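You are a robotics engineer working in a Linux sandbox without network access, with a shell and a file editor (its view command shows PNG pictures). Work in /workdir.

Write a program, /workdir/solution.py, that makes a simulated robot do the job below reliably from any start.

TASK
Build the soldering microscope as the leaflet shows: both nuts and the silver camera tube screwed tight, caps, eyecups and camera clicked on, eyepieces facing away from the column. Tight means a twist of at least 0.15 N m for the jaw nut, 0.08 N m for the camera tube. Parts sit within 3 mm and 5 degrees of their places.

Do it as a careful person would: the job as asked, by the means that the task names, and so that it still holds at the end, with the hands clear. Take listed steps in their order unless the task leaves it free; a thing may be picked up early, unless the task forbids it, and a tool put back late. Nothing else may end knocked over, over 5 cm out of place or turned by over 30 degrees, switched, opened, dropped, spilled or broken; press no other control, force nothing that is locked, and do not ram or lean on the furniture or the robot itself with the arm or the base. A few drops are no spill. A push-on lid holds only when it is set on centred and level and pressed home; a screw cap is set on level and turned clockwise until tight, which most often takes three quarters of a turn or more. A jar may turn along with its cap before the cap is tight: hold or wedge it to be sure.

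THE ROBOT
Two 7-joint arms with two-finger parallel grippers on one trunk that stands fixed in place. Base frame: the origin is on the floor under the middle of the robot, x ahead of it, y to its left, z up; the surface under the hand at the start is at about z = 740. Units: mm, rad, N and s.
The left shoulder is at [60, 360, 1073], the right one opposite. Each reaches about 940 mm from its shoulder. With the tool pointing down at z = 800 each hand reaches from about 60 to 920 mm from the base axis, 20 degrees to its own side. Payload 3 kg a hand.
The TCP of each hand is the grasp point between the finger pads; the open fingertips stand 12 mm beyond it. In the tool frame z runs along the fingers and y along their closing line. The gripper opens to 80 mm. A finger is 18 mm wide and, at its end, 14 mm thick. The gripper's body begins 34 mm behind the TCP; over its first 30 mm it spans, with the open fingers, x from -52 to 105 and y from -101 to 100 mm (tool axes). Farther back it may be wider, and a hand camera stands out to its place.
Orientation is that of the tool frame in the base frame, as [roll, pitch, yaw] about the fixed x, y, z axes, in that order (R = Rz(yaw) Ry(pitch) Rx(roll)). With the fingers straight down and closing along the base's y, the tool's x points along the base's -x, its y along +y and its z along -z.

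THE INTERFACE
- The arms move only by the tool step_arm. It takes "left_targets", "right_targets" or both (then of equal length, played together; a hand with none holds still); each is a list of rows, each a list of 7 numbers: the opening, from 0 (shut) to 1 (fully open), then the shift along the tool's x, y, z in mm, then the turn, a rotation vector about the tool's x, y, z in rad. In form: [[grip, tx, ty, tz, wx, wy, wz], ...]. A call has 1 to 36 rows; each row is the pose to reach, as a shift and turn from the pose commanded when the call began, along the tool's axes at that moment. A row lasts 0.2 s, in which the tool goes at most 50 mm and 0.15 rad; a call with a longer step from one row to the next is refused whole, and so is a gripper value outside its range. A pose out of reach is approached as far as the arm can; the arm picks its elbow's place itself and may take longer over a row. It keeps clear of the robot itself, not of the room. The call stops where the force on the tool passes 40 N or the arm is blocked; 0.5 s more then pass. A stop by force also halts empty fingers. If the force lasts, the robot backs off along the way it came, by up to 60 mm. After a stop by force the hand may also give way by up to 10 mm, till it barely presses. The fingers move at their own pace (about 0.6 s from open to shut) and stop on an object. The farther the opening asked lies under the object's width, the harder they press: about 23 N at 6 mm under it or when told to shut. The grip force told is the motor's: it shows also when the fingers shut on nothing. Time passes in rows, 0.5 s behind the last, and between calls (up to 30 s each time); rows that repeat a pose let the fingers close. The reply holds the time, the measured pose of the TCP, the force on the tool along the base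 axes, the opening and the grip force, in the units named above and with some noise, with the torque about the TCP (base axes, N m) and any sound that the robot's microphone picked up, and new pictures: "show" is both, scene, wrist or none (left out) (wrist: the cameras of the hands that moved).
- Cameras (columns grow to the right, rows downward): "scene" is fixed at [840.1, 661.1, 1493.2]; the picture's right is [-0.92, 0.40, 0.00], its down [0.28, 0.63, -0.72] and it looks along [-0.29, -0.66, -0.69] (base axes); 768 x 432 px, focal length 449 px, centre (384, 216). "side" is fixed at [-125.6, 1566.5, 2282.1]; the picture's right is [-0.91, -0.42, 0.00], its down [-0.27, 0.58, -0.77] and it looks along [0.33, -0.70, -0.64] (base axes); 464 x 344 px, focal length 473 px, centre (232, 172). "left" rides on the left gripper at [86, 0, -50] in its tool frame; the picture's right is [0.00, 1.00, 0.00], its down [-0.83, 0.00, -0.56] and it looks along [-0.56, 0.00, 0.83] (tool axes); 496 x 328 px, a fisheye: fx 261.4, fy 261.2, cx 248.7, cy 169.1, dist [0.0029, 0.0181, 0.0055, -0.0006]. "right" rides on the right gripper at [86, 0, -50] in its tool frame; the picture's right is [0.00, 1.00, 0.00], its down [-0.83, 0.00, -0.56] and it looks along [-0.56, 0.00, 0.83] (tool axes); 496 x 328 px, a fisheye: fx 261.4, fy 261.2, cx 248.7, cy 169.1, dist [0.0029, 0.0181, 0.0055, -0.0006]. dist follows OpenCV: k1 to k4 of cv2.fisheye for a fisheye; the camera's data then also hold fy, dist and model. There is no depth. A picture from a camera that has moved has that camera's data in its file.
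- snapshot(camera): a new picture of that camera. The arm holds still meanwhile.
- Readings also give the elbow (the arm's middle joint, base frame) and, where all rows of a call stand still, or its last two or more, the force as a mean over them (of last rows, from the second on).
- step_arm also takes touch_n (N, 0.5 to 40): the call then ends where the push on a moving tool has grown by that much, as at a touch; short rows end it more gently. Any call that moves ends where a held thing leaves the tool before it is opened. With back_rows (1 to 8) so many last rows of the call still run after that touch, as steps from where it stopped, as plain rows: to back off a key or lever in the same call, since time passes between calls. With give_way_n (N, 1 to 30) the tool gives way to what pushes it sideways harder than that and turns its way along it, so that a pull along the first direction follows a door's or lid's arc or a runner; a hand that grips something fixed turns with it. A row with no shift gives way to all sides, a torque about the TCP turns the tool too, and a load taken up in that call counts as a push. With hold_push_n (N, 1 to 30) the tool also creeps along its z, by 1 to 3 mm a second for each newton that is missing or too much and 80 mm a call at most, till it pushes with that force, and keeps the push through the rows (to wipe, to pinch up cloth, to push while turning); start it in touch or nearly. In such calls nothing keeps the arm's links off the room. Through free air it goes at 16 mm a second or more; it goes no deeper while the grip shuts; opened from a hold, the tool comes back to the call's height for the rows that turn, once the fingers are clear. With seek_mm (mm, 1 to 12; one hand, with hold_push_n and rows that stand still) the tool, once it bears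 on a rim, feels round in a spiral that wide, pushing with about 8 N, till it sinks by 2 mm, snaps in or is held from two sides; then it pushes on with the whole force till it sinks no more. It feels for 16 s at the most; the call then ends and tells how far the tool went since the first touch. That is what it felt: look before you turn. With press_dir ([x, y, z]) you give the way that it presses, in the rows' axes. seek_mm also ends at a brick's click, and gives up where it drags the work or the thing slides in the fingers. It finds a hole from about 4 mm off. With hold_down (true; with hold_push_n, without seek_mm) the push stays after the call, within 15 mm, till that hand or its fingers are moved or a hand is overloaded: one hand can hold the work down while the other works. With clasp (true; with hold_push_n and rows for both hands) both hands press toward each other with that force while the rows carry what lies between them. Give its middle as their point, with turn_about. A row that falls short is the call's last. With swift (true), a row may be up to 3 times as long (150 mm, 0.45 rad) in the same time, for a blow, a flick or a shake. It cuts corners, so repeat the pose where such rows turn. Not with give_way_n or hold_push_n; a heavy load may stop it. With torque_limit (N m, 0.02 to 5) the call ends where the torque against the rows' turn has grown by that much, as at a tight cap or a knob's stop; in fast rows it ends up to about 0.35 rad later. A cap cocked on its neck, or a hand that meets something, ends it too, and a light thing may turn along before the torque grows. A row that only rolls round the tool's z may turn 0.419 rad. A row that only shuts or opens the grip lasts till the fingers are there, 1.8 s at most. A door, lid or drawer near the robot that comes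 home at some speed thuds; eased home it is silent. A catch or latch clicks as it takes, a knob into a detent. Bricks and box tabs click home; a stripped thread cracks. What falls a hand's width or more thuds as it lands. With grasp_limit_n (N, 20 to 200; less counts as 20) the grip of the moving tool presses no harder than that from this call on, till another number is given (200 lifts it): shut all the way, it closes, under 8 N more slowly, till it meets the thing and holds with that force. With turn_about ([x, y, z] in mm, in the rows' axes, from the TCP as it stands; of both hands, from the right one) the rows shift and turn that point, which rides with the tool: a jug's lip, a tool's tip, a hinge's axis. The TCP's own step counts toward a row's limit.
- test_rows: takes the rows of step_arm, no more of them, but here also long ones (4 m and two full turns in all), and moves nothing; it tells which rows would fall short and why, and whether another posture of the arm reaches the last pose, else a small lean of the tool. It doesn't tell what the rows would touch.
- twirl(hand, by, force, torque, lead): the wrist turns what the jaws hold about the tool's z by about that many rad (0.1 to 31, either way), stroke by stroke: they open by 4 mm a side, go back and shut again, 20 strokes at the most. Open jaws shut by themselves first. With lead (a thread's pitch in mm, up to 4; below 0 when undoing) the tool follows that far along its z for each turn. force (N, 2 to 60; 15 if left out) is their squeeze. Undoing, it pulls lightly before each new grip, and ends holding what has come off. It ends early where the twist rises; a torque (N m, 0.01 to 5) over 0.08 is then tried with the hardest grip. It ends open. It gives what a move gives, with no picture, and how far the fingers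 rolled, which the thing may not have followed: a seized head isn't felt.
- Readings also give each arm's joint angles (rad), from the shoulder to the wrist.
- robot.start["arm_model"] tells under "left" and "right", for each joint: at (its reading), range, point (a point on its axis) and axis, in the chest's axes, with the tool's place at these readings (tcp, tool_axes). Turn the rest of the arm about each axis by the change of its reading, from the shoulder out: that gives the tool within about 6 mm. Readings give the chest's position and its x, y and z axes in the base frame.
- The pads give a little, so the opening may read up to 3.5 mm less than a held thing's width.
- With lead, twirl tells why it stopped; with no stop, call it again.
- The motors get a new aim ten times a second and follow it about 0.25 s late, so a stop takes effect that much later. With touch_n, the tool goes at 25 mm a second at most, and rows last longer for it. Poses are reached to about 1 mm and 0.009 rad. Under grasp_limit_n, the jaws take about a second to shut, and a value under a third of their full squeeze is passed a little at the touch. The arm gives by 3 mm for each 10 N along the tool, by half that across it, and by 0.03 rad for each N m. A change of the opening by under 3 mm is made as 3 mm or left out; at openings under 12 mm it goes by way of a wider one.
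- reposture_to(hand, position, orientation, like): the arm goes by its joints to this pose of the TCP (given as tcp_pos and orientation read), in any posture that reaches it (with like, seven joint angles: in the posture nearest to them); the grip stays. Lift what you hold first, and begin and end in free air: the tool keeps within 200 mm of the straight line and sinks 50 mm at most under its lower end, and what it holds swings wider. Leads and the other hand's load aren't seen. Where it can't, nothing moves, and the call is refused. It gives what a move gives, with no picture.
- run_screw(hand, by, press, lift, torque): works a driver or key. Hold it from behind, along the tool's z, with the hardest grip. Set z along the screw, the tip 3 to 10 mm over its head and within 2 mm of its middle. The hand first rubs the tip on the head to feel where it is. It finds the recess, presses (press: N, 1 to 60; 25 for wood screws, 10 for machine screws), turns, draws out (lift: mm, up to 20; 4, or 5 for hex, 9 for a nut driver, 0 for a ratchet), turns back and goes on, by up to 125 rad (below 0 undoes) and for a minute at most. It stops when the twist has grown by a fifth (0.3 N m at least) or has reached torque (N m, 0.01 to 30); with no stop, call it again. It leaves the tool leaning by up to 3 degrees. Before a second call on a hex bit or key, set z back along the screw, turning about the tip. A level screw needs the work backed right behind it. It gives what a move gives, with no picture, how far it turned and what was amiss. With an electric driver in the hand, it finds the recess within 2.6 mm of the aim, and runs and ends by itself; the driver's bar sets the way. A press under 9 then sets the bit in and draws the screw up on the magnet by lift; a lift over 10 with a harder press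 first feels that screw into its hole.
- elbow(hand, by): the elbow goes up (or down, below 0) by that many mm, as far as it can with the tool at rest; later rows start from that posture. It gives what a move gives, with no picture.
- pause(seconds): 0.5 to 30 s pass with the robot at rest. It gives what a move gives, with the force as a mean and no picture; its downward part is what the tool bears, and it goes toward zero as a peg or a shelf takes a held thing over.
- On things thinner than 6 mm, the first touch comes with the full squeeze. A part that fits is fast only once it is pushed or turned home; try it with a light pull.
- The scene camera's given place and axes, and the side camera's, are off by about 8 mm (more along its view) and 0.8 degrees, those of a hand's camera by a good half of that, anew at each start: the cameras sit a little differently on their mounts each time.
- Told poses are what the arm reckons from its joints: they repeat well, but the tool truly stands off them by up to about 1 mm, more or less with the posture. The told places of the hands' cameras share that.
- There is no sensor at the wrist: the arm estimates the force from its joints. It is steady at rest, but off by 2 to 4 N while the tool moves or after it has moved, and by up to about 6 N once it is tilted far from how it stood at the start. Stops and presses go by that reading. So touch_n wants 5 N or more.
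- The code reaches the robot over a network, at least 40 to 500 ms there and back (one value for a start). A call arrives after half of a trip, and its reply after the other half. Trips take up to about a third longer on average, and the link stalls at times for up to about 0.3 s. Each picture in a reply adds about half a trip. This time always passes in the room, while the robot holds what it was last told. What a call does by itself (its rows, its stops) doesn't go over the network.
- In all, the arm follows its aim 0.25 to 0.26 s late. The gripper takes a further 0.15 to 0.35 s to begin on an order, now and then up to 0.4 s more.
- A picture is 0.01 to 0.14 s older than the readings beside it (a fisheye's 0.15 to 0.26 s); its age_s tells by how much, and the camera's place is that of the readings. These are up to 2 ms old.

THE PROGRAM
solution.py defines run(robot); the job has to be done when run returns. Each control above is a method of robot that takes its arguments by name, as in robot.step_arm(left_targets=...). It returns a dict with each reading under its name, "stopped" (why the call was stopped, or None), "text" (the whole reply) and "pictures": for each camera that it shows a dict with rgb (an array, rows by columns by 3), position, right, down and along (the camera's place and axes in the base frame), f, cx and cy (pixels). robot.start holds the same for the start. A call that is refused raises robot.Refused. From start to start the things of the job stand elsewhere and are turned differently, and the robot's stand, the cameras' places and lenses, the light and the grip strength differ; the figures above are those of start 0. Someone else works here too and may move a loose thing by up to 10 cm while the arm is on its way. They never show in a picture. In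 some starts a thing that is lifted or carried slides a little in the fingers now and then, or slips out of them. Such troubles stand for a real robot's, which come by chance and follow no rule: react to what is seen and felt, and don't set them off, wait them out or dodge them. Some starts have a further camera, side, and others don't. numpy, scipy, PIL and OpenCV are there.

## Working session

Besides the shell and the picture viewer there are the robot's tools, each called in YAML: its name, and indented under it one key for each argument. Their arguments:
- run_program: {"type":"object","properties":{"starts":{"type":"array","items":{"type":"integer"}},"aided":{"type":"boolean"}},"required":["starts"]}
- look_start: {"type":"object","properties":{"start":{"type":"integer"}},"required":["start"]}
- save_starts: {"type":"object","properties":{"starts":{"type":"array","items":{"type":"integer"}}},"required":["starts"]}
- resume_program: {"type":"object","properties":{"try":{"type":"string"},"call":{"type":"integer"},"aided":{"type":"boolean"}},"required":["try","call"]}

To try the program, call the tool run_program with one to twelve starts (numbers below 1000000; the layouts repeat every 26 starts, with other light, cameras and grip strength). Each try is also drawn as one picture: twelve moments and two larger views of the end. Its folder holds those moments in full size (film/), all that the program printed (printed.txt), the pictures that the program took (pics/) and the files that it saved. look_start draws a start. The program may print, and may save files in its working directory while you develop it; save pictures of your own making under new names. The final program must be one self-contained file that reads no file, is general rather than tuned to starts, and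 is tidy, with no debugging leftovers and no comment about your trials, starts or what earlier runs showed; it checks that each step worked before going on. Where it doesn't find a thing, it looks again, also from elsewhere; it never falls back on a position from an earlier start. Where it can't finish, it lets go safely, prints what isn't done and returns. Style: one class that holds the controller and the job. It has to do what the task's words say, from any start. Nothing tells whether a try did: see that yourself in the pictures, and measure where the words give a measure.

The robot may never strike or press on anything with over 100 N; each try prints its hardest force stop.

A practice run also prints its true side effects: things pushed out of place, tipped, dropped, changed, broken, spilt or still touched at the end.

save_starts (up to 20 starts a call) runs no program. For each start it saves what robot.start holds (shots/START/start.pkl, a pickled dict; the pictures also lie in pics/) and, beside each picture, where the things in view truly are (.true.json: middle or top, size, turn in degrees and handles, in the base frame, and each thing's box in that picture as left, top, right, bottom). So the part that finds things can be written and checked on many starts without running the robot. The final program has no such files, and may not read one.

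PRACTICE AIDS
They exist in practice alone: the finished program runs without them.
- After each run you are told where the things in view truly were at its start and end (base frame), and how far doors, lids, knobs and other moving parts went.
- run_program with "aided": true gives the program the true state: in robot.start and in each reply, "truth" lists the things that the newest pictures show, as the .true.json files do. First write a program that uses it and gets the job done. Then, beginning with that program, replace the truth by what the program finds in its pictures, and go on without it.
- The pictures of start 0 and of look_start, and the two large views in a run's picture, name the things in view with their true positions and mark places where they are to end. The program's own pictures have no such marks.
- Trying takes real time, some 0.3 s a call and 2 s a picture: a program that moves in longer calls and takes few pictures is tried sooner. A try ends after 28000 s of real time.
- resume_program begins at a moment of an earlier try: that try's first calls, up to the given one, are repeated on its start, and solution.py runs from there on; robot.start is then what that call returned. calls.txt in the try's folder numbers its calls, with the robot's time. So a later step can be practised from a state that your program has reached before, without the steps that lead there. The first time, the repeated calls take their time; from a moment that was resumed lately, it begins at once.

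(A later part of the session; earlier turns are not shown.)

```bash
cd /workdir; cat dev/c0_*.py dev/c1_*.py dev/c2_*.py dev/c3_*.py dev/c4_*.py
```

```text
"""Builds the soldering microscope with two arms, guided by the hand cameras."""

from itertools import product
from types import SimpleNamespace

import cv2
import numpy as np
from scipy import ndimage
from scipy.sparse import csgraph
from scipy.spatial.transform import Rotation
from scipy.stats import qmc

PI = np.pi
DEG = PI / 180
TABLE_Z = 740.0
HANDS = ("left", "right")


# ---------------------------------------------------------------- poses

def pose(x=0.0, y=0.0, z=0.0, yaw=0.0, pitch=0.0, roll=0.0):
    """A 4 x 4 pose with R = Rz(yaw) Ry(pitch) Rx(roll)."""
    cy, sy, cp, sp = np.cos(yaw), np.sin(yaw), np.cos(pitch), np.sin(pitch)
    cr, sr = np.cos(roll), np.sin(roll)
    return np.array([[cy * cp, cy * sp * sr - sy * cr, cy * sp * cr + sy * sr, x],
                     [sy * cp, sy * sp * sr + cy * cr, sy * sp * cr - cy * sr, y],
                     [-sp, cp * sr, cp * cr, z],
                     [0.0, 0.0, 0.0, 1.0]])


def inverse(T):
    out = np.eye(4)
    out[:3, :3] = T[:3, :3].T
    out[:3, 3] = -T[:3, :3].T @ T[:3, 3]
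    return out


def rigid(T):
    """The nearest pose with square unit axes."""
    u, _, vt = np.linalg.svd(T[:3, :3])
    out = np.array(T, float)
    out[:3, :3] = u @ vt
    return out


def frame(axes, origin):
    return rigid(np.vstack([np.c_[np.transpose(axes), origin], [0, 0, 0, 1]]))


def apply(T, points):
    return np.asarray(points, float) @ T[:3, :3].T + T[:3, 3]


def from_twist(twist):
    """The pose for a shift and a rotation vector."""
    T = np.eye(4)
    T[:3, :3] = Rotation.from_rotvec(twist[3:]).as_matrix()
    T[:3, 3] = twist[:3]
    return T


def to_twist(T):
    return np.r_[T[:3, 3], Rotation.from_matrix(T[:3, :3]).as_rotvec()]


def shifted(T, shift):
    """The pose moved along the base axes."""
    out = T.copy()
    out[:3, 3] += shift
    return out


def unit(v):
    v = np.asarray(v, float)
    return v / (np.linalg.norm(v, axis=-1, keepdims=True) + 1e-12)


def dot(a, b):
    return (a * b).sum(-1)


def wrap(angle, period=2 * PI):
    return (angle + period / 2) % period - period / 2


def heading(T):
    return np.arctan2(T[1, 0], T[0, 0])


def angle_between(a, b):
    return np.arccos(np.clip(dot(unit(a), unit(b)), -1, 1))


TOOL_DOWN = pose(pitch=PI)


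# ---------------------------------------------------------------- arm kinematics

def read_arm(model, chest):
    """The joint axes and the tool of one arm in the base frame."""
    return SimpleNamespace(at=np.array(model["at"]), limits=np.array(model["range"]),
                           point=np.add(model["point"], chest), axis=unit(model["axis"]),
                           tool=frame(model["tool_axes"], np.add(model["tcp"], chest)))


def turn_matrices(axis, angles):
    K = np.cross(np.eye(3), axis)
    angles = np.asarray(angles)[..., None, None]
    return np.eye(3) + np.sin(angles) * K + (1 - np.cos(angles)) * (K @ K)


def rotate(R, v):
    return (R @ np.asarray(v)[..., None])[..., 0]


def turn_between(axis, a, b):
    """The angle about the axis that takes a to b."""
    return np.arctan2(np.cross(a, b) @ axis, dot(a, b) - (a @ axis) * (b @ axis))


def two_turns(first, second, a, b, sign):
    """Angles with turn(first) turn(second) a = b, or nan where there are none."""
    k = first @ second
    alpha = (k * (a @ second) - b @ first) / (k * k - 1)
    beta = (k * (b @ first) - a @ second) / (k * k - 1)
    square = (dot(a, a) - alpha ** 2 - beta ** 2 - 2 * alpha * beta * k) / (1 - k * k)
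    gamma = sign * np.sqrt(np.where(square >= 0, square, np.nan))
    mid = alpha[:, None] * first + beta[:, None] * second + gamma[:, None] * np.cross(first, second)
    return turn_between(first, mid, b), turn_between(second, a, mid)


def arm_postures(arm, T, step=0.03):
    """All joint angles that reach the tool pose, sampled along the last joint."""
    axis, shoulder, wrist = arm.axis, arm.point[0], arm.point[4]
    G = T @ inverse(arm.tool)
    a7 = np.arange(*arm.limits[6], step) - arm.at[6]
    back7 = turn_matrices(axis[6], -a7)
    R6 = G[:3, :3] @ back7
    wrist_now = apply(G, rotate(back7, wrist - arm.point[6]) + arm.point[6])
    u, v = wrist - arm.point[3], shoulder - arm.point[3]
    u, v = u - axis[3] * (u @ axis[3]), v - axis[3] * (v @ axis[3])
    cosine = (u @ u + v @ v - dot(wrist_now - shoulder, wrist_now - shoulder)) / (
        2 * np.linalg.norm(u) * np.linalg.norm(v))
    near = np.flatnonzero(abs(cosine) < 1)
    pick = np.tile(near, 4)
    signs = np.repeat([[1, 1], [1, -1], [-1, 1], [-1, -1]], len(near), axis=0)
    folded = turn_between(axis[3], u, v)
    a4 = folded - np.sign(folded) * np.arccos(cosine[pick])
    R4 = turn_matrices(axis[3], a4)
    before = rotate(R6[pick].transpose(0, 2, 1), shoulder - wrist_now[pick])
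    after = rotate(R4.transpose(0, 2, 1), shoulder - arm.point[3]) + arm.point[3] - wrist
    a5, a6 = two_turns(axis[4], axis[5], before, after, signs[:, 0])
    R3 = R6[pick] @ (R4 @ turn_matrices(axis[4], a5) @ turn_matrices(axis[5], a6)).transpose(0, 2, 1)
    a1, a2 = two_turns(axis[0], axis[1], np.tile(axis[2], (len(pick), 1)), R3 @ axis[2], signs[:, 1])
    rest = (turn_matrices(axis[0], a1) @ turn_matrices(axis[1], a2)).transpose(0, 2, 1) @ R3
    a3 = turn_between(axis[2], axis[1], rest @ axis[1])
    q = np.stack([a1, a2, a3, a4, a5, a6, a7[pick]], 1) + arm.at
    q = arm.limits.mean(1) + wrap(q - arm.limits.mean(1))
    return q[((q > arm.limits[:, 0]) & (q < arm.limits[:, 1])).all(1)]


def arm_links(arm, q):
    """Points and axes of the joints, and the tool poses, for rows of joint angles."""
    q = np.atleast_2d(q)
    R, t = np.tile(np.eye(3), (len(q), 1, 1)), np.zeros((len(q), 3))
    points, axes = [], []
    for j in range(7):
        points.append(R @ arm.point[j] + t)
        axes.append(R @ arm.axis[j])
        R = R @ turn_matrices(arm.axis[j], q[:, j] - arm.at[j])
        t = points[-1] - R @ arm.point[j]
    tools = np.tile(np.eye(4), (len(q), 1, 1))
    tools[:, :3, :3] = R @ arm.tool[:3, :3]
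    tools[:, :3, 3] = R @ arm.tool[:3, 3] + t
    return np.stack(points, 1), np.stack(axes, 1), tools


# ---------------------------------------------------------------- solids

SOLID = np.dtype([("T", float, (4, 4)), ("half", float, 3), ("round", bool), ("bore", float, 2),
                  ("round_bore", bool), ("colour", float, 3), ("vague", bool), ("drawn", bool)])

# Colours are relative to the bench top. Metal mirrors its surroundings, so its colour is vague.
COLOURS = {
    "bench": (1.0, 1.0, 1.0), "cream": (1.6, 1.52, 1.3), "white": (1.65, 1.6, 1.45),
    "black": (0.34, 0.33, 0.31), "foam": (0.52, 0.51, 0.49), "blue": (0.25, 0.45, 0.95),
    "cyan": (0.3, 0.95, 1.1), "green": (0.3, 0.7, 0.35), "red": (1.3, 0.25, 0.22),
    "glass": (0.42, 0.66, 0.85), "metal": (1.15, 1.15, 1.1), "unknown": (1.0, 1.0, 1.0),
}


def solid(colour, outer, z0, z1, at=None, bore=None, drawn=True):
    """A rod (outer is a radius) or a block (outer is two widths), perhaps with a bore."""
    s = np.zeros(1, SOLID)
    s["T"] = (np.eye(4) if at is None else at) @ pose(z=(z0 + z1) / 2)
    s["round"] = np.isscalar(outer)
    s["half"][0, :2] = outer if np.isscalar(outer) else np.divide(outer, 2)
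    s["half"][0, 2] = (z1 - z0) / 2
    if bore is not None:
        s["round_bore"] = np.isscalar(bore)
        s["bore"] = bore if np.isscalar(bore) else np.divide(bore, 2)
    s["colour"] = COLOURS[colour]
    s["vague"] = colour in ("metal", "unknown")
    s["drawn"] = drawn
    return s


def join(*shapes):
    return np.concatenate([np.zeros(0, SOLID), *shapes])


def placed(shape, T):
    out = shape.copy()
    out["T"] = T @ shape["T"]
    return out


def prism_span(o, d, half, is_round):
    """Where rays enter and leave endless upright prisms."""
    low, high = (-half - o) / d, (half - o) / d
    enter, leave = np.minimum(low, high).max(1), np.maximum(low, high).min(1)
    a, b = dot(d, d), dot(o, d)
    square = b * b - a * (dot(o, o) - half[:, 0] ** 2)
    root = np.where(square > 0, np.sqrt(abs(square)), -1e6)
    return np.where(is_round, (-b - root) / a, enter), np.where(is_round, (-b + root) / a, leave)


def cast(solids, origin, rays):
    """For each ray the distance, the solid, its surface normal and whether that is in a bore."""
    centre = solids["T"][:, :3, 3] - origin
    along = rays @ centre.T
    reach = dot(solids["half"], solids["half"])
    ray, which = np.nonzero((dot(centre, centre) - along ** 2 < reach) & (along > -np.sqrt(reach)))
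    R = solids["T"][which, :3, :3]
    half, bore = solids["half"][which], solids["bore"][which]
    o = -np.einsum("nji,nj->ni", R, centre[which])
    d = np.einsum("nji,nj->ni", R, rays[ray]) + 1e-9
    enter, leave = prism_span(o[:, :2], d[:, :2], half[:, :2], solids["round"][which])
    low, high = (-half[:, 2] - o[:, 2]) / d[:, 2], (half[:, 2] - o[:, 2]) / d[:, 2]
    on_end = np.minimum(low, high) > enter
    enter, leave = np.maximum(enter, np.minimum(low, high)), np.minimum(leave, np.maximum(low, high))
    bore_in, bore_out = prism_span(o[:, :2], d[:, :2], bore, solids["round_bore"][which])
    in_bore = (bore[:, 0] > 0) & (bore_in < enter) & (enter < bore_out)
    enter = np.where(in_bore, bore_out, enter)
    hits = np.flatnonzero((enter < leave) & (enter > 0))
    hits = hits[np.argsort(-enter[hits])]
    first = np.full(len(rays), -1)
    first[ray[hits]] = hits
    found, k = first >= 0, first[first >= 0]
    spot = o[k, :2] + d[k, :2] * enter[k, None]
    is_round = np.where(in_bore[k], solids["round_bore"][which[k]], solids["round"][which[k]])
    share = abs(spot) / np.where(in_bore[k, None], bore[k], half[k, :2])
    wall = np.where(is_round[:, None], unit(spot), np.sign(spot) * (share >= share[:, ::-1]))
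    local = np.c_[np.where(in_bore[k, None], -wall, wall), np.zeros(len(k))]
    ends = on_end[k] & ~in_bore[k]
    local[ends] = -np.sign(d[k][ends, 2:]) * [0, 0, 1]
    depth, index = np.full(len(rays), 1e5), np.full(len(rays), -1)
    normal, inside = np.zeros((len(rays), 3)), np.zeros(len(rays), bool)
    depth[found], index[found], inside[found] = enter[k], which[k], in_bore[k]
    normal[found] = np.einsum("nij,nj->ni", R[k], local)
    return depth, index, normal, inside


def shade(solids, origin, rays):
    """The expected colour along each ray, whether it is vague, and the distance."""
    depth, index, normal, inside = cast(solids, origin, rays)
    light = (0.7 + 0.3 * normal[:, 2]) * np.where(inside, 0.6, 1.0)
    return solids["colour"][index] * light[:, None], solids["vague"][index] | (index < 0), depth


def distances(solids, points):
    """The signed distance of each point from the nearest solid; bores count as filled."""
    points = np.asarray(points, float)
    best = np.full(points.shape[:-1], 1e3)
    low, high = points.reshape(-1, 3).min(0), points.reshape(-1, 3).max(0)
    centre = solids["T"][:, :3, 3]
    extent = np.einsum("nij,nj->ni", abs(solids["T"][:, :3, :3]), solids["half"])
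    for s in solids[((centre - extent < high + 130) & (centre + extent > low - 130)).all(1)]:
        x, y, z = np.moveaxis(abs((points - s["T"][:3, 3]) @ s["T"][:3, :3]), -1, 0)
        z = z - s["half"][2]
        if s["round"]:
            x, y = np.hypot(x, y) - s["half"][0], -1e3
        else:
            x, y = x - s["half"][0], y - s["half"][1]
        outside = np.sqrt(np.maximum(x, 0) ** 2 + np.maximum(y, 0) ** 2 + np.maximum(z, 0) ** 2)
        best = np.minimum(best, outside + np.minimum(np.maximum(np.maximum(x, y), z), 0))
    return best


def rim_points(half, is_round, spacing):
    """Points on the outline of a cross-section, scaled to unit size, and their tangents."""
    if is_round:
        count = max(10, int(2 * PI * half[0] / spacing))
        a = np.arange(count) * 2 * PI / count
        return np.c_[np.cos(a), np.sin(a)], np.c_[-np.sin(a), np.cos(a)]
    points, tangents = [], []
    for k in (0, 1):
        run = spread(half[k], spacing)
        for side in (-1, 1):
            points.append(np.roll(np.c_[run, np.full(len(run), side)], k, 1))
            tangents.append(np.tile(np.roll([1.0, 0.0], k), (len(run), 1)))
    return np.vstack(points), np.vstack(tangents)


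def spread(half, spacing):
    count = int(np.clip(2 * half / spacing, 1, 30))
    return (np.arange(count) + 0.5) * 2 / count - 1


def edge_points(solids, eye, spacing):
    """Points on the edges and outlines of solids as seen from the eye, and their tangents."""
    points, tangents, source = [], [], []
    for k, s in enumerate(solids):
        if not s["drawn"]:
            continue
        seen_from = apply(inverse(s["T"]), eye)
        sections = [(s["half"][:2], s["round"])]
        if s["bore"][0] > 0:
            sections.append((s["bore"], s["round_bore"]))
        for is_bore, (half, is_round) in enumerate(sections):
            rim, along = rim_points(half, is_round, spacing)
            ends = (-1, 1) if s["half"][2] > 0.3 else (np.sign(seen_from[2]),)
            spots = [np.c_[rim, np.full(len(rim), end)] for end in ends]
            ways = [np.c_[along, np.zeros(len(rim))] for _ in ends]
            corners = [(-1, -1), (-1, 1), (1, -1), (1, 1)]
            if is_round:
                off = np.arccos(min(1.0, half[0] / (np.hypot(*seen_from[:2]) + 1e-9)))
                a = np.arctan2(seen_from[1], seen_from[0]) + np.array([-off, off])
                corners = np.c_[np.cos(a), np.sin(a)]
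            if not is_bore and s["half"][2] > 1.2:
                run = spread(s["half"][2], spacing)
                spots += [np.c_[np.tile(corner, (len(run), 1)), run] for corner in corners]
                ways += [np.tile([0.0, 0.0, 1.0], (len(run), 1)) for _ in corners]
            spots = np.vstack(spots)
            points.append(apply(s["T"], spots * np.r_[half, s["half"][2]]))
            tangents.append(np.vstack(ways) @ s["T"][:3, :3].T)
            source.append(np.c_[spots, np.full(len(spots), k), np.full(len(spots), is_bore)])
    return np.vstack(points), np.vstack(tangents), np.vstack(source)


# ---------------------------------------------------------------- pictures

def camera_pose(picture):
    return frame([picture["right"], picture["down"], picture["along"]], picture["position"])


def make_view(picture, T, hand=None, blockers=None):
    """A picture with its camera's pose, and the solids that rode with that camera."""
    rgb = np.asarray(picture["rgb"], np.float32)
    return SimpleNamespace(
        image=cv2.GaussianBlur(rgb, (0, 0), 0.6), T=T, hand=hand,
        blockers=join() if blockers is None else blockers,
        focal=np.array([picture["f"], picture.get("fy", picture["f"])], float),
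        centre=np.array([picture["cx"], picture["cy"]], float), lens=picture.get("dist"))


def changed_view(view, blockers, move=np.eye(4)):
    """The view with more things in the way, and moved together with them."""
    out = SimpleNamespace(**vars(view))
    out.T, out.blockers = move @ view.T, placed(join(view.blockers, blockers), move)
    return out


def lens_gain(lens, angle):
    t = angle * angle
    return 1 + t * (lens[0] + t * (lens[1] + t * (lens[2] + t * lens[3])))


def project(view, points):
    """The pixels at which points of the base frame appear."""
    q = (points - view.T[:3, 3]) @ view.T[:3, :3]
    if view.lens is None:
        scale = 1 / np.maximum(q[..., 2], 1e-3)
    else:
        radius = np.hypot(q[..., 0], q[..., 1]) + 1e-9
        angle = np.minimum(np.arctan2(radius, q[..., 2]), 1.5)
        scale = angle * lens_gain(view.lens, angle) / radius
    return q[..., :2] * scale[..., None] * view.focal + view.centre


def pixel_rays(view, pixels):
    """The directions in the base frame along which pixels look."""
    flat = (pixels - view.centre) / view.focal
    if view.lens is None:
        return unit(np.concatenate([flat, np.ones_like(flat[..., :1])], -1)) @ view.T[:3, :3].T
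    radius = np.linalg.norm(flat, axis=-1, keepdims=True) + 1e-9
    angle = radius
    for _ in range(5):
        angle = radius / lens_gain(view.lens, angle)
    return np.concatenate([flat / radius * np.sin(angle), np.cos(angle)], -1) @ view.T[:3, :3].T


def in_picture(view, pixels, margin=3):
    size = np.array(view.image.shape[1::-1])
    return ((pixels > margin) & (pixels < size - 1 - margin)).all(-1)


def sample(image, pixels):
    flat = pixels.reshape(len(pixels), -1, 2).astype(np.float32)
    values = cv2.remap(image, flat, None, cv2.INTER_LINEAR, borderMode=cv2.BORDER_REPLICATE)
    return values.reshape(pixels.shape[:-1] + image.shape[2:])


def visible_edges(view, solids, others, pitch=3.5):
    """The edge points that the view should show clearly, with the colour step across each."""
    eye = view.T[:3, 3]
    spacing = pitch * np.linalg.norm(solids["T"][:, :3, 3].mean(0) - eye) / view.focal[0]
    points, tangents, source = edge_points(solids, eye, spacing)
    scene = join(solids, others, view.blockers)
    pixels = project(view, points)
    way = project(view, points + 0.2 * tangents) - pixels
    far = np.linalg.norm(points - eye, axis=1)
    keep = in_picture(view, pixels, 5) & (np.linalg.norm(way, axis=1) > 0.06 * view.focal[0] / far)
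    keep[keep] = cast(scene, eye, unit(points[keep] - eye))[0] > far[keep] - 1.0
    points, pixels, far, source, tangents = points[keep], pixels[keep], far[keep], source[keep], tangents[keep]
    across = unit(way[keep])[:, ::-1] * [1, -1]
    probes = pixels[:, None] + across[:, None] * np.array([-2.6, -0.5, 0.5, 2.6])[:, None]
    colour, vague, depth = shade(scene, eye, pixel_rays(view, probes.reshape(-1, 2)))
    colour, vague, depth = colour.reshape(-1, 4, 3), vague.reshape(-1, 4), depth.reshape(-1, 4)
    steps = np.linalg.norm(np.diff(colour, axis=1), axis=2)
    unsure = vague[:, 1] | vague[:, 2]
    jump = abs(depth[:, 1] - depth[:, 2]) > 4
    contrast = np.where(unsure & (jump | (steps[:, 1] > 0.05)), np.maximum(steps[:, 1], 0.3), steps[:, 1])
    trust = np.clip(contrast / 0.6, 0, 1) * np.clip(1.3 - steps[:, ::2].max(1) / (contrast + 1e-6), 0, 1)
    trust = np.where(jump & (contrast < 0.15), 0.12, trust)
    trust *= np.where(jump | (points[:, 2] > TABLE_Z + 1.5), 1.0, 0.3)
    keep = (trust > 0.1) & (depth.min(1) > far - 25)
    step = unit(colour[:, 2] - colour[:, 1]) * (steps[:, 1] > np.where(unsure, 0.9, 0.3))[:, None]
    return SimpleNamespace(points=points[keep], pixels=pixels[keep], across=across[keep],
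                           tangents=tangents[keep], step=step[keep], trust=trust[keep], source=source[keep])


def edge_strength(change, level, step):
    """How clearly a change of colour shows an expected step (of any kind, if that is zero)."""
    size = np.where(step.any(-1), dot(change, step), 0.8 * np.sqrt(dot(change, change)))
    return np.maximum(size, 0) / (0.05 * level + 3.0)


def find_edges(view, edges, reach):
    """Notes the four clearest colour steps across each edge point: their offsets and strengths."""
    offsets = np.arange(-reach - 1, reach + 1.1, 0.5)
    along = edges.across[:, ::-1] * [1, -1]
    line = edges.pixels[:, None] + edges.across[:, None] * offsets[:, None]
    profile = sum(sample(view.image, line + k * along[:, None]) for k in (-1.1, 0, 1.1)) / 3
    level = profile.mean((1, 2))[:, None]
    strength = edge_strength(profile[:, 2:] - profile[:, :-2], level, edges.step[:, None])
    strength = ndimage.gaussian_filter1d(strength, 0.8, axis=1)
    before, mid, after = strength[:, :-2], strength[:, 1:-1], strength[:, 2:]
    peaks = np.where((mid > before) & (mid >= after), mid, 0)
    spot = offsets[2:-2] + 0.25 * (before - after) / np.minimum(before - 2 * mid + after, -1e-9)
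    top = np.argsort(-peaks, axis=1)[:, :4]
    edges.strength = np.take_along_axis(peaks, top, 1)
    edges.offset = np.where(edges.strength > 0, np.take_along_axis(spot, top, 1), 99.0)


def edge_slopes(view, edges, points):
    """By how many pixels each point moves across its edge for a mm along each base axis."""
    pixels = project(view, points)
    return np.stack([dot(project(view, points + 0.1 * e) - pixels, edges.across) * 10 for e in np.eye(3)], 1)


def match_edges(view, edges, points, width):
    """Each point's miss in pixels, and its weight."""
    misses = edges.offset - dot(project(view, points) - edges.pixels, edges.across)[:, None]
    clear = edges.strength ** 2 / (edges.strength ** 2 + 1)
    weights = clear * edges.strength / (edges.strength.max(1, keepdims=True) + 1e-6)
    weights = weights / (1 + (misses / width) ** 2) ** 2
    best = weights.argmax(1)[:, None]
    return np.take_along_axis(misses, best, 1)[:, 0], np.take_along_axis(weights, best, 1)[:, 0] * edges.trust


# ---------------------------------------------------------------- the robot's body

def hand_solids(opening):
    """The fingers and the gripper's body in the tool frame."""
    parts = [solid("unknown", (40, 204), -64, -34)]
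    for side in (-1, 1):
        parts += [solid("unknown", (18.5, 14.5), -8, 12, pose(0, side * (opening / 2 + 7.25))),
                  solid("unknown", (20, 19), -21, -8, pose(0, side * (opening / 2 + 12.5))),
                  solid("unknown", (22, 19), -34, -21, pose(0, side * (opening / 2 + 18)))]
    return join(*parts)


def surface_points(solids, spacing):
    points = []
    for s in solids:
        runs = [np.linspace(-1, 1, int(np.ceil(2 * half / spacing)) + 1) for half in s["half"]]
        grid = np.stack(np.meshgrid(*runs), -1).reshape(-1, 3)
        grid = grid[abs(grid).max(1) > 0.999]
        if s["round"]:
            grid[:, :2] = unit(grid[:, :2]) * abs(grid[:, :2]).max(1, keepdims=True)
        points.append(apply(s["T"], grid * s["half"]))
    return np.vstack(points)


WRIST_POINTS = np.vstack([
    surface_points(join(solid("unknown", (62, 204), -105, -64), solid("unknown", 50, -150, -105),
                        solid("unknown", (45, 12), -100, -72, pose(50))), 22),
    surface_points(join(solid("unknown", (33, 36), -82, -45, pose(-36)),
                        solid("unknown", (40, 30), -86, -47, pose(89))), 12)])


def hand_points(opening):
    """Points all over the gripper and its camera, the body's first and the fingers' second."""
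    solids = hand_solids(opening)
    return np.vstack([WRIST_POINTS, surface_points(solids[:1], 12)]), surface_points(solids[1:], 9)


BALL_RADII = np.array([85, 80, 80, 75, 70, 55, 55, 65, 60, 75])


def arm_balls(arm, q):
    """The centres of balls that cover the links, from the upper arm down, and the tool poses."""
    points, axes, tools = arm_links(arm, q)
    shoulder, elbow, wrist = points[:, 0], points[:, 3], points[:, 4]
    fore, flange = wrist - elbow, tools[:, :3, 3] - 160 * tools[:, :3, 2]
    centres = [(shoulder + elbow) / 2, elbow - 40 * axes[:, 3], elbow + 40 * axes[:, 3],
               elbow + 0.3 * fore, elbow + 0.6 * fore, wrist - 70 * axes[:, 5],
               wrist + 70 * axes[:, 5], wrist, flange - 70 * tools[:, :3, 2], flange]
    return np.stack(centres, 1), tools
```

```bash
cd /workdir; cat dev/c5_*.py dev/c6_*.py
```

```text
# ---------------------------------------------------------------- the kit

SIDES = (-1, 1)
EYE_TUBES = [pose(-47.5, 31 * side, 116, pitch=-35 * DEG) for side in SIDES]
FLIPPED = pose(roll=PI)

SHAPES = {
    "base": join(
        solid("cream", (240, 170), 0, 17), solid("cream", (230, 160), 17, 20, drawn=False),
        solid("cream", (44.2, 44.2), 20, 70, pose(85), (21.3, 21.3)),
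        *[solid("metal", 2.8, 20, 27.7, pose(-25, 68 * side)) for side in SIDES]),
    "holder": join(
        solid("blue", (153.7, 51.7), 0, 11.9), solid("blue", (63.5, 22), 11.9, 17.8),
        *[join(solid("blue", (28, 34.7), 11.9, 19.8, pose(45.75 * side)),
               solid("blue", (38.6, 3.6), 11.9, 21.5, pose(40.45 * side, 19.15)),
               solid("blue", (38.6, 3.6), 11.9, 21.5, pose(40.45 * side, -19.15)),
               solid("metal", 3.0, 19.8, 35.5, pose(47 * side)),
               solid("black", 3.2, 11.9, 12, pose(68 * side))) for side in SIDES]),
    "board": join(solid("green", (61.8, 33.9), 0, 1.7), solid("metal", (24, 34), 1.7, 4.1)),
    "tray": join(
        solid("cyan", (61.4, 59.6), 0, 3),
        *[solid("cyan", (5.3, 53.3), 3, 11.9, pose(19 * side)) for side in SIDES]),
    "jaw": join(
        solid("metal", (23.7, 33.9), 0, 10, pose(-0.2)),
        solid("metal", (10.8, 33.9), -0.5, 0, pose(15.85, 0, 6.6, pitch=39 * DEG)),
        solid("black", 3.3, 10, 10.1)),
    "nut": solid("black", 11.8, 0, 14, bore=3.0),
    "column": solid("metal", (20, 20), 0, 200),
    "block": solid("foam", (64, 64), 0, 35, bore=(24.5, 24.5)),
    "sleeve": solid("black", 18.1, 0, 70, bore=14.4),
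    "arm": join(
        solid("cream", (40.2, 40.2), 0, 58, bore=(22, 22)),
        solid("cream", (35.5, 35.7), 0.5, 43.5, pose(-37.85)),
        solid("cream", (25, 31.8), 0, 14.6, pose(-68.1)),
        solid("cream", 35.1, 0, 15.9, pose(-110), 27.1),
        *[solid("black", 13.6, 22, 36, pose(-39, 0, 28, roll=side * PI / 2)) for side in SIDES]),
    "cap": solid("black", (27.6, 27.6), 0, 16),
    "ring": join(solid("white", 26.1, 0, 26.2, bore=21.2), solid("white", 29.55, 26.2, 37, bore=21.2)),
    "lens": join(
        solid("black", 20.1, 0, 18.2), solid("black", 25.8, 18.2, 29, bore=16.15),
        solid("red", 25.85, 21.3, 24.4, bore=25.0)),
    "head": join(
        solid("black", 15.5, 0, 22, drawn=False), solid("cream", 27.8, 22, 66.5),
        solid("black", 28.65, 36.4, 52.3), solid("cream", (64, 49.8), 64.4, 96.1, pose(5.1)),
        solid("metal", 8.9, 96.1, 96.5, pose(19.1)), solid("metal", 5.5, 96.5, 103, pose(19.1), drawn=False),
        *[join(solid("black", 14.8, -21.8, 0, tube, 12.3), solid("cream", 17.05, -49, -21.8, tube))
          for tube in EYE_TUBES]),
    "stand": solid("foam", 42.0, 0, 24, bore=18.0),
    "tube": join(
        solid("metal", 13.4, 0, 34.1), solid("black", 9.25, -0.2, 0),
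        solid("black", 8.7, 34.1, 36.2), solid("black", 4.5, 36.2, 40.9)),
    "camera": join(
        solid("black", 14.2, 0, 8.2, drawn=False), solid("red", 21.85, 8.2, 35.2),
        solid("red", 19.9, 35.2, 37.3), solid("black", 15.9, 37.3, 37.5)),
    "eyepiece": join(
        solid("metal", 11.2, 0, 19.2), solid("black", 14.55, 19.2, 40),
        solid("black", 11.85, 40, 46.8), solid("glass", 8.8, 46.8, 47)),
    "cup": join(solid("black", 16.0, 0, 13.6, bore=12.6), solid("black", 17.95, 13.6, 16.6, bore=15.4)),
    "leaflet": solid("white", (2, 420), 0, 297, pose(1, pitch=29 * DEG)),
}


def part(count, turns, rest=np.eye(4), rack=None, alike=1):
    """How many there are, in how many turns it is the same (0 if round), how it lies ready on the
    bench and on what, and in how many turns it might be mistaken for itself."""
    return SimpleNamespace(count=count, turns=turns, rest=rest, rack=rack, alike=alike)


KIT = {
    "base": part(1, 1, alike=2), "leaflet": part(1, 1, alike=2), "holder": part(1, 2),
    "arm": part(1, 1), "head": part(1, 1, pose(z=4), "stand"), "column": part(1, 4, pose(z=5), "block"),
    "board": part(1, 2, pose(z=12), "tray", 4), "ring": part(1, 0), "lens": part(1, 0),
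    "camera": part(1, 0), "sleeve": part(1, 0), "eyepiece": part(2, 0), "cup": part(2, 0),
    "cap": part(1, 4), "nut": part(2, 0), "jaw": part(2, 1, alike=4),
    "tube": part(1, 0, pose(-17, 0, 13.4, pitch=PI / 2), alike=2),
}


def ready_shape(kind):
    """A part as it lies ready on the bench, with its rack."""
    entry = KIT[kind]
    return join(placed(SHAPES[kind], entry.rest), *([SHAPES[entry.rack]] if entry.rack else []))


def solids_of(thing):
    return placed(SHAPES[thing.kind], thing.T)


def symmetries(kind):
    count = KIT[kind].turns or 24
    return [pose(yaw=2 * PI * k / count) for k in range(count)]


def grips(width, z, floor, x=0.0, yaw=0.0, tilts=(0, 15, -15, 30, -30, 45, 60), cost=0.0):
    """Ways to hold a part of that width at (x, z), the fingertips staying above a floor.

    The tool leans about its closing line by each tilt; above 0 that raises the camera.
    """
    found = []
    for tilt in np.array(tilts) * DEG:
        height = max(z, floor + 12 * np.cos(tilt) + 9.3 * abs(np.sin(tilt)))
        T = pose(x, 0, height, yaw) @ TOOL_DOWN @ pose(pitch=tilt)
        found.append(SimpleNamespace(T=T, width=width, tilt=tilt, cost=cost))
    return found


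def both_ways(*place, yaw=0.0, **options):
    return grips(*place, yaw=yaw, **options) + grips(*place, yaw=yaw + PI, **options)


GRIPS = {
    "holder": (both_ways(51.7, 0, 1.5, 22) + both_ways(41.9, 0, 13, 31, cost=0.3)
               + both_ways(51.7, 0, 1.5, 46, cost=0.6)),
    "board": grips(33.9, 0, -4.2),
    "jaw": both_ways(33.9, 0, 2.8),
    "nut": grips(23.6, 0, 1.8),
    "column": grips(20, 183, 0),
    "sleeve": grips(36.2, 58, 0, tilts=(0, 30, 45, 70, 80, 90)),
    "arm": both_ways(40.2, 53, 0) + both_ways(31.8, 0, 1.5, -66, cost=0.5),
    "cap": grips(27.6, 0, 1.8),
    "ring": grips(59.1, 0, 27.3),
    "lens": grips(51.7, 0, 19.8),
    "head": both_ways(50, 85, 0, 8),
    "tube": grips(26.8, 27, 0) + grips(26.8, 21, 0, tilts=(75, -75, 90, -90, 105, 120)),
    "camera": grips(43.7, 27, 0),
    "eyepiece": grips(29.1, 34, 0),
    "cup": grips(35.9, 0, 3.0),
}

# Ways to set the fingertips on top of a part.
PUSHES = {kind: grips(width, 0, top, tilts=(0, 15, -15, 30))
          for kind, width, top in (("cap", -8, 16), ("camera", 2, 37.5), ("cup", 12, 16.6))}


def step(name, support, seat, lead, thread=0.0, torque=0.0, click=False):
    """A part goes to a seat on its support along its own z. It meets the support lead mm before
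    the seat. Over the last mm of thread it is screwed, till it takes that torque."""
    return SimpleNamespace(name=name, kind=name.split()[-1], support=support, seat=seat, lead=lead,
                           thread=thread, torque=torque, click=click)


STEPS = [
    step("holder", "base", pose(-25, 0, 20, PI / 2), 8),
    step("board", "holder", pose(z=17.8), 4),
    step("first jaw", "holder", pose(-47, 0, 19.8), 15.7),
    step("second jaw", "holder", pose(47, 0, 19.8, PI), 15.7),
    step("first nut", "holder", pose(-47, 0, 29.8), 5.7, thread=5.7, torque=0.15),
    step("second nut", "holder", pose(47, 0, 29.8), 5.7, thread=5.7, torque=0.15),
    step("column", "base", pose(85, 0, 20), 50),
    step("sleeve", "column", pose(z=50), 150),
    step("arm", "column", pose(z=120), 80),
    step("cap", "column", pose(z=188), 12, click=True),
    step("ring", "arm", pose(-110, 0, -10.3), 26.2),
    step("lens", "ring", pose(z=18.8), 18.2),
    step("head", "lens", pose(z=7), 22),
    step("tube", "head", pose(19.1, 0, 96.1), 7, thread=3.0, torque=0.08),
    step("camera", "tube", pose(z=34.1), 7, click=True),
    step("first eyepiece", "head", EYE_TUBES[0] @ pose(z=-19.2), 19.2),
    step("second eyepiece", "head", EYE_TUBES[1] @ pose(z=-19.2), 19.2),
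    step("first cup", "first eyepiece", pose(z=40), 6.8, click=True),
    step("second cup", "second eyepiece", pose(z=40), 6.8, click=True),
]


# ---------------------------------------------------------------- the room

FULLY_OPEN = 80.0
UP = np.array([0.0, 0.0, 1.0])
BENCH = solid("bench", (3000, 3000), TABLE_Z - 100, TABLE_Z, drawn=False)


def keep_out(x0, x1, y0, y1, height):
    return solid("unknown", (x1 - x0, y1 - y0), 0, height, pose((x0 + x1) / 2, (y0 + y1) / 2), drawn=False)


UNSEEN_ROOM = join(BENCH, placed(join(keep_out(200, 1700, -1500, 1500, 245),
                                      keep_out(-1500, 1500, -640, -540, 1300)), pose(z=TABLE_Z)))

# The walls and the other work on the bench, from the bench's near right corner.
SURROUNDINGS = join(keep_out(-1000, 2000, -110, -5, 1300), keep_out(705, 800, -100, 2000, 1300),
                    keep_out(330, 700, 1085, 2000, 400), keep_out(0, 330, 1095, 2000, 30))


# ---------------------------------------------------------------- fitting shapes to pictures

VIEW_DOUBT = np.array([0.2, 0.2, 0.2, 0.0006, 0.0006, 0.0006])
MOUNT_DOUBT = np.array([6.0, 6.0, 6.0, 0.012, 0.012, 0.012])
TRIAL_MOVES = np.vstack([np.zeros(6), qmc.Halton(6, seed=0).random(1000) * 4 - 2])


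def guess(shape, T, doubt, axes=None):
    """A shape at a pose, with the doubt of each shift and turn along some axes (else level ones)."""
    return SimpleNamespace(shape=shape, T=T, start=T, doubt=np.array(doubt, float), move=np.zeros(6),
                           axes=pose(*T[:3, 3]) if axes is None else axes, support=0.0, seen=0.0)


def level_doubt(shift, turn, height=0.5, tilt=1e-4):
    return [shift, shift, height, tilt, tilt, turn]


def twist_slopes(axes, points, slope):
    """How the misses change with a small shift and turn of the points along some axes."""
    local = slope @ axes[:3, :3]
    return np.c_[local, np.cross(apply(inverse(axes), points), local)]


def set_move(item, move):
    item.move = move
    item.T = rigid(item.axes @ from_twist(move) @ inverse(item.axes) @ item.start)


def sightings(item, views, scene, reach):
    """The item's edge points in each view that shows it, searched so many pixels to each side."""
    found = []
    for k, view in enumerate(views):
        solids = placed(item.shape, item.T)
        centres = solids["T"][:, :3, 3]
        margin = np.linalg.norm(solids["half"], axis=1) / np.linalg.norm(centres - view.T[:3, 3], axis=1)
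        if in_picture(view, project(view, centres), -margin[:, None] * view.focal[0]).any():
            edges = visible_edges(view, solids, scene)
            if len(edges.points) >= 5:
                find_edges(view, edges, reach)
                found.append((k, edges, apply(inverse(item.T), edges.points)))
    return found


def coarse_fit(item, views, scene):
    """Tries moves all over the item's range of doubt, improves the best few and keeps the best."""
    radius = np.linalg.norm(apply(inverse(item.axes) @ item.T, item.shape["T"][:, :3, 3]), axis=1).max() + 15
    span = np.linalg.norm(item.doubt[:3]) + radius * np.linalg.norm(item.doubt[3:])
    nearest = min(np.linalg.norm(view.T[:3, 3] - item.axes[:3, 3]) for view in views)
    reach = int(np.clip(2 * span * views[0].focal[0] / nearest, 4, 26))
    rows = [np.c_[twist_slopes(item.axes, e.points, edge_slopes(views[k], e, e.points)) * item.doubt,
                  e.trust, e.offset, e.strength ** 2 / (e.strength ** 2 + 1)]
            for k, e, _ in sightings(item, views, scene, reach)]
    if not rows:
        return
    rows = np.vstack(rows).astype(np.float32)
    rows = rows[::1 + len(rows) // 450]
    slopes, trust, (offsets, clear) = rows[:, :6], rows[:, 6], np.split(rows[:, 7:], 2, 1)

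    def judge(moves, width):
        misses = offsets - (moves.astype(np.float32) @ slopes.T)[..., None]
        agreement = clear / (1 + (misses / width) ** 2)
        return agreement.max(2) @ trust * (1 - 0.008 * dot(moves, moves)), misses, agreement

    moves = TRIAL_MOVES[np.r_[0, np.argsort(-judge(TRIAL_MOVES, 1 + reach / 10)[0])[:20]]]
    for width in np.geomspace(1 + reach / 8, 1, 9):
        _, misses, agreement = judge(moves, width)
        best = agreement.argmax(2)[..., None]
        weights = np.take_along_axis(agreement, best, 2) ** 2 * trust[:, None] / width ** 2
        pull = (weights * np.take_along_axis(misses, best, 2))[..., 0] @ slopes - moves
        moves = moves + np.linalg.solve(slopes.T @ (weights * slopes) + np.eye(6), pull[..., None])[..., 0]
    set_move(item, moves[judge(moves, 1.0)[0].argmax()] * item.doubt)


def fine_fit(items, views, scene, widths=(2.0, 0.9), calibrate=False):
    """Moves the items till their edges lie on those in the views, and notes how well they do.

    Each view may be a little off. When calibrating, so may each camera's mount: these errors
    are returned.
    """
    doubt = np.concatenate([np.tile(MOUNT_DOUBT if calibrate else VIEW_DOUBT, 2),
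                            np.tile(VIEW_DOUBT, len(views)), *[item.doubt for item in items]])
    state = np.zeros((2 + len(views) + len(items), 6))
    state[2 + len(views):] = [item.move for item in items]
    moved = [SimpleNamespace(**vars(view)) for view in views]
    for width in widths:
        seen = [sightings(item, moved, join(scene, *[placed(o.shape, o.T) for o in items if o is not item]),
                          int(2 * width + 1)) for item in items]
        for _ in range(4):
            normal, pull = np.diag(doubt ** -2), -state.ravel() / doubt ** 2
            for i, item in enumerate(items):
                total, item.seen = 0.0, 0.0
                for k, edges, own in seen[i]:
                    points = apply(item.T, own)
                    miss, weight = match_edges(moved[k], edges, points, width)
                    slope = edge_slopes(moved[k], edges, points)
                    by_camera = -twist_slopes(moved[k].T, points, slope)
                    J = np.c_[by_camera, by_camera, twist_slopes(item.axes, points, slope)]
                    blocks = np.array([HANDS.index(views[k].hand), 2 + k, 2 + len(views) + i])
                    at = (6 * blocks[:, None] + np.arange(6)).ravel()
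                    normal[np.ix_(at, at)] += J.T @ (J * weight[:, None]) / width ** 2
                    pull[at] += J.T @ (weight * miss) / width ** 2
                    total, item.seen = total + weight.sum(), item.seen + edges.trust.sum()
                item.support = total / (item.seen + 3)
            spread_left = np.linalg.inv(normal)
            state += (spread_left @ pull).reshape(-1, 6)
            for k, view in enumerate(views):
                moved[k].T = view.T @ from_twist(state[HANDS.index(view.hand)] + state[2 + k])
            for i, item in enumerate(items, 2 + len(views)):
                set_move(item, state[i].copy())
                item.error = np.sqrt(np.diag(spread_left)[6 * i:6 * i + 6])
    return dict(zip(HANDS, state[:2]))


def fit(shape, T, doubt, views, scene, axes=None):
    item = guess(shape, T, doubt, axes)
    coarse_fit(item, views, scene)
    fine_fit([item], views, scene)
    return item


def information(view, solids, others, axes):
    """How firmly a view would fix the shifts and turns of the solids along some axes."""
    edges = visible_edges(view, solids, others, 6.0)
    J = twist_slopes(axes, edges.points, edge_slopes(view, edges, edges.points))
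    return J.T @ (J * edges.trust[:, None]) * 20 / (edges.trust.sum() + 20)
```

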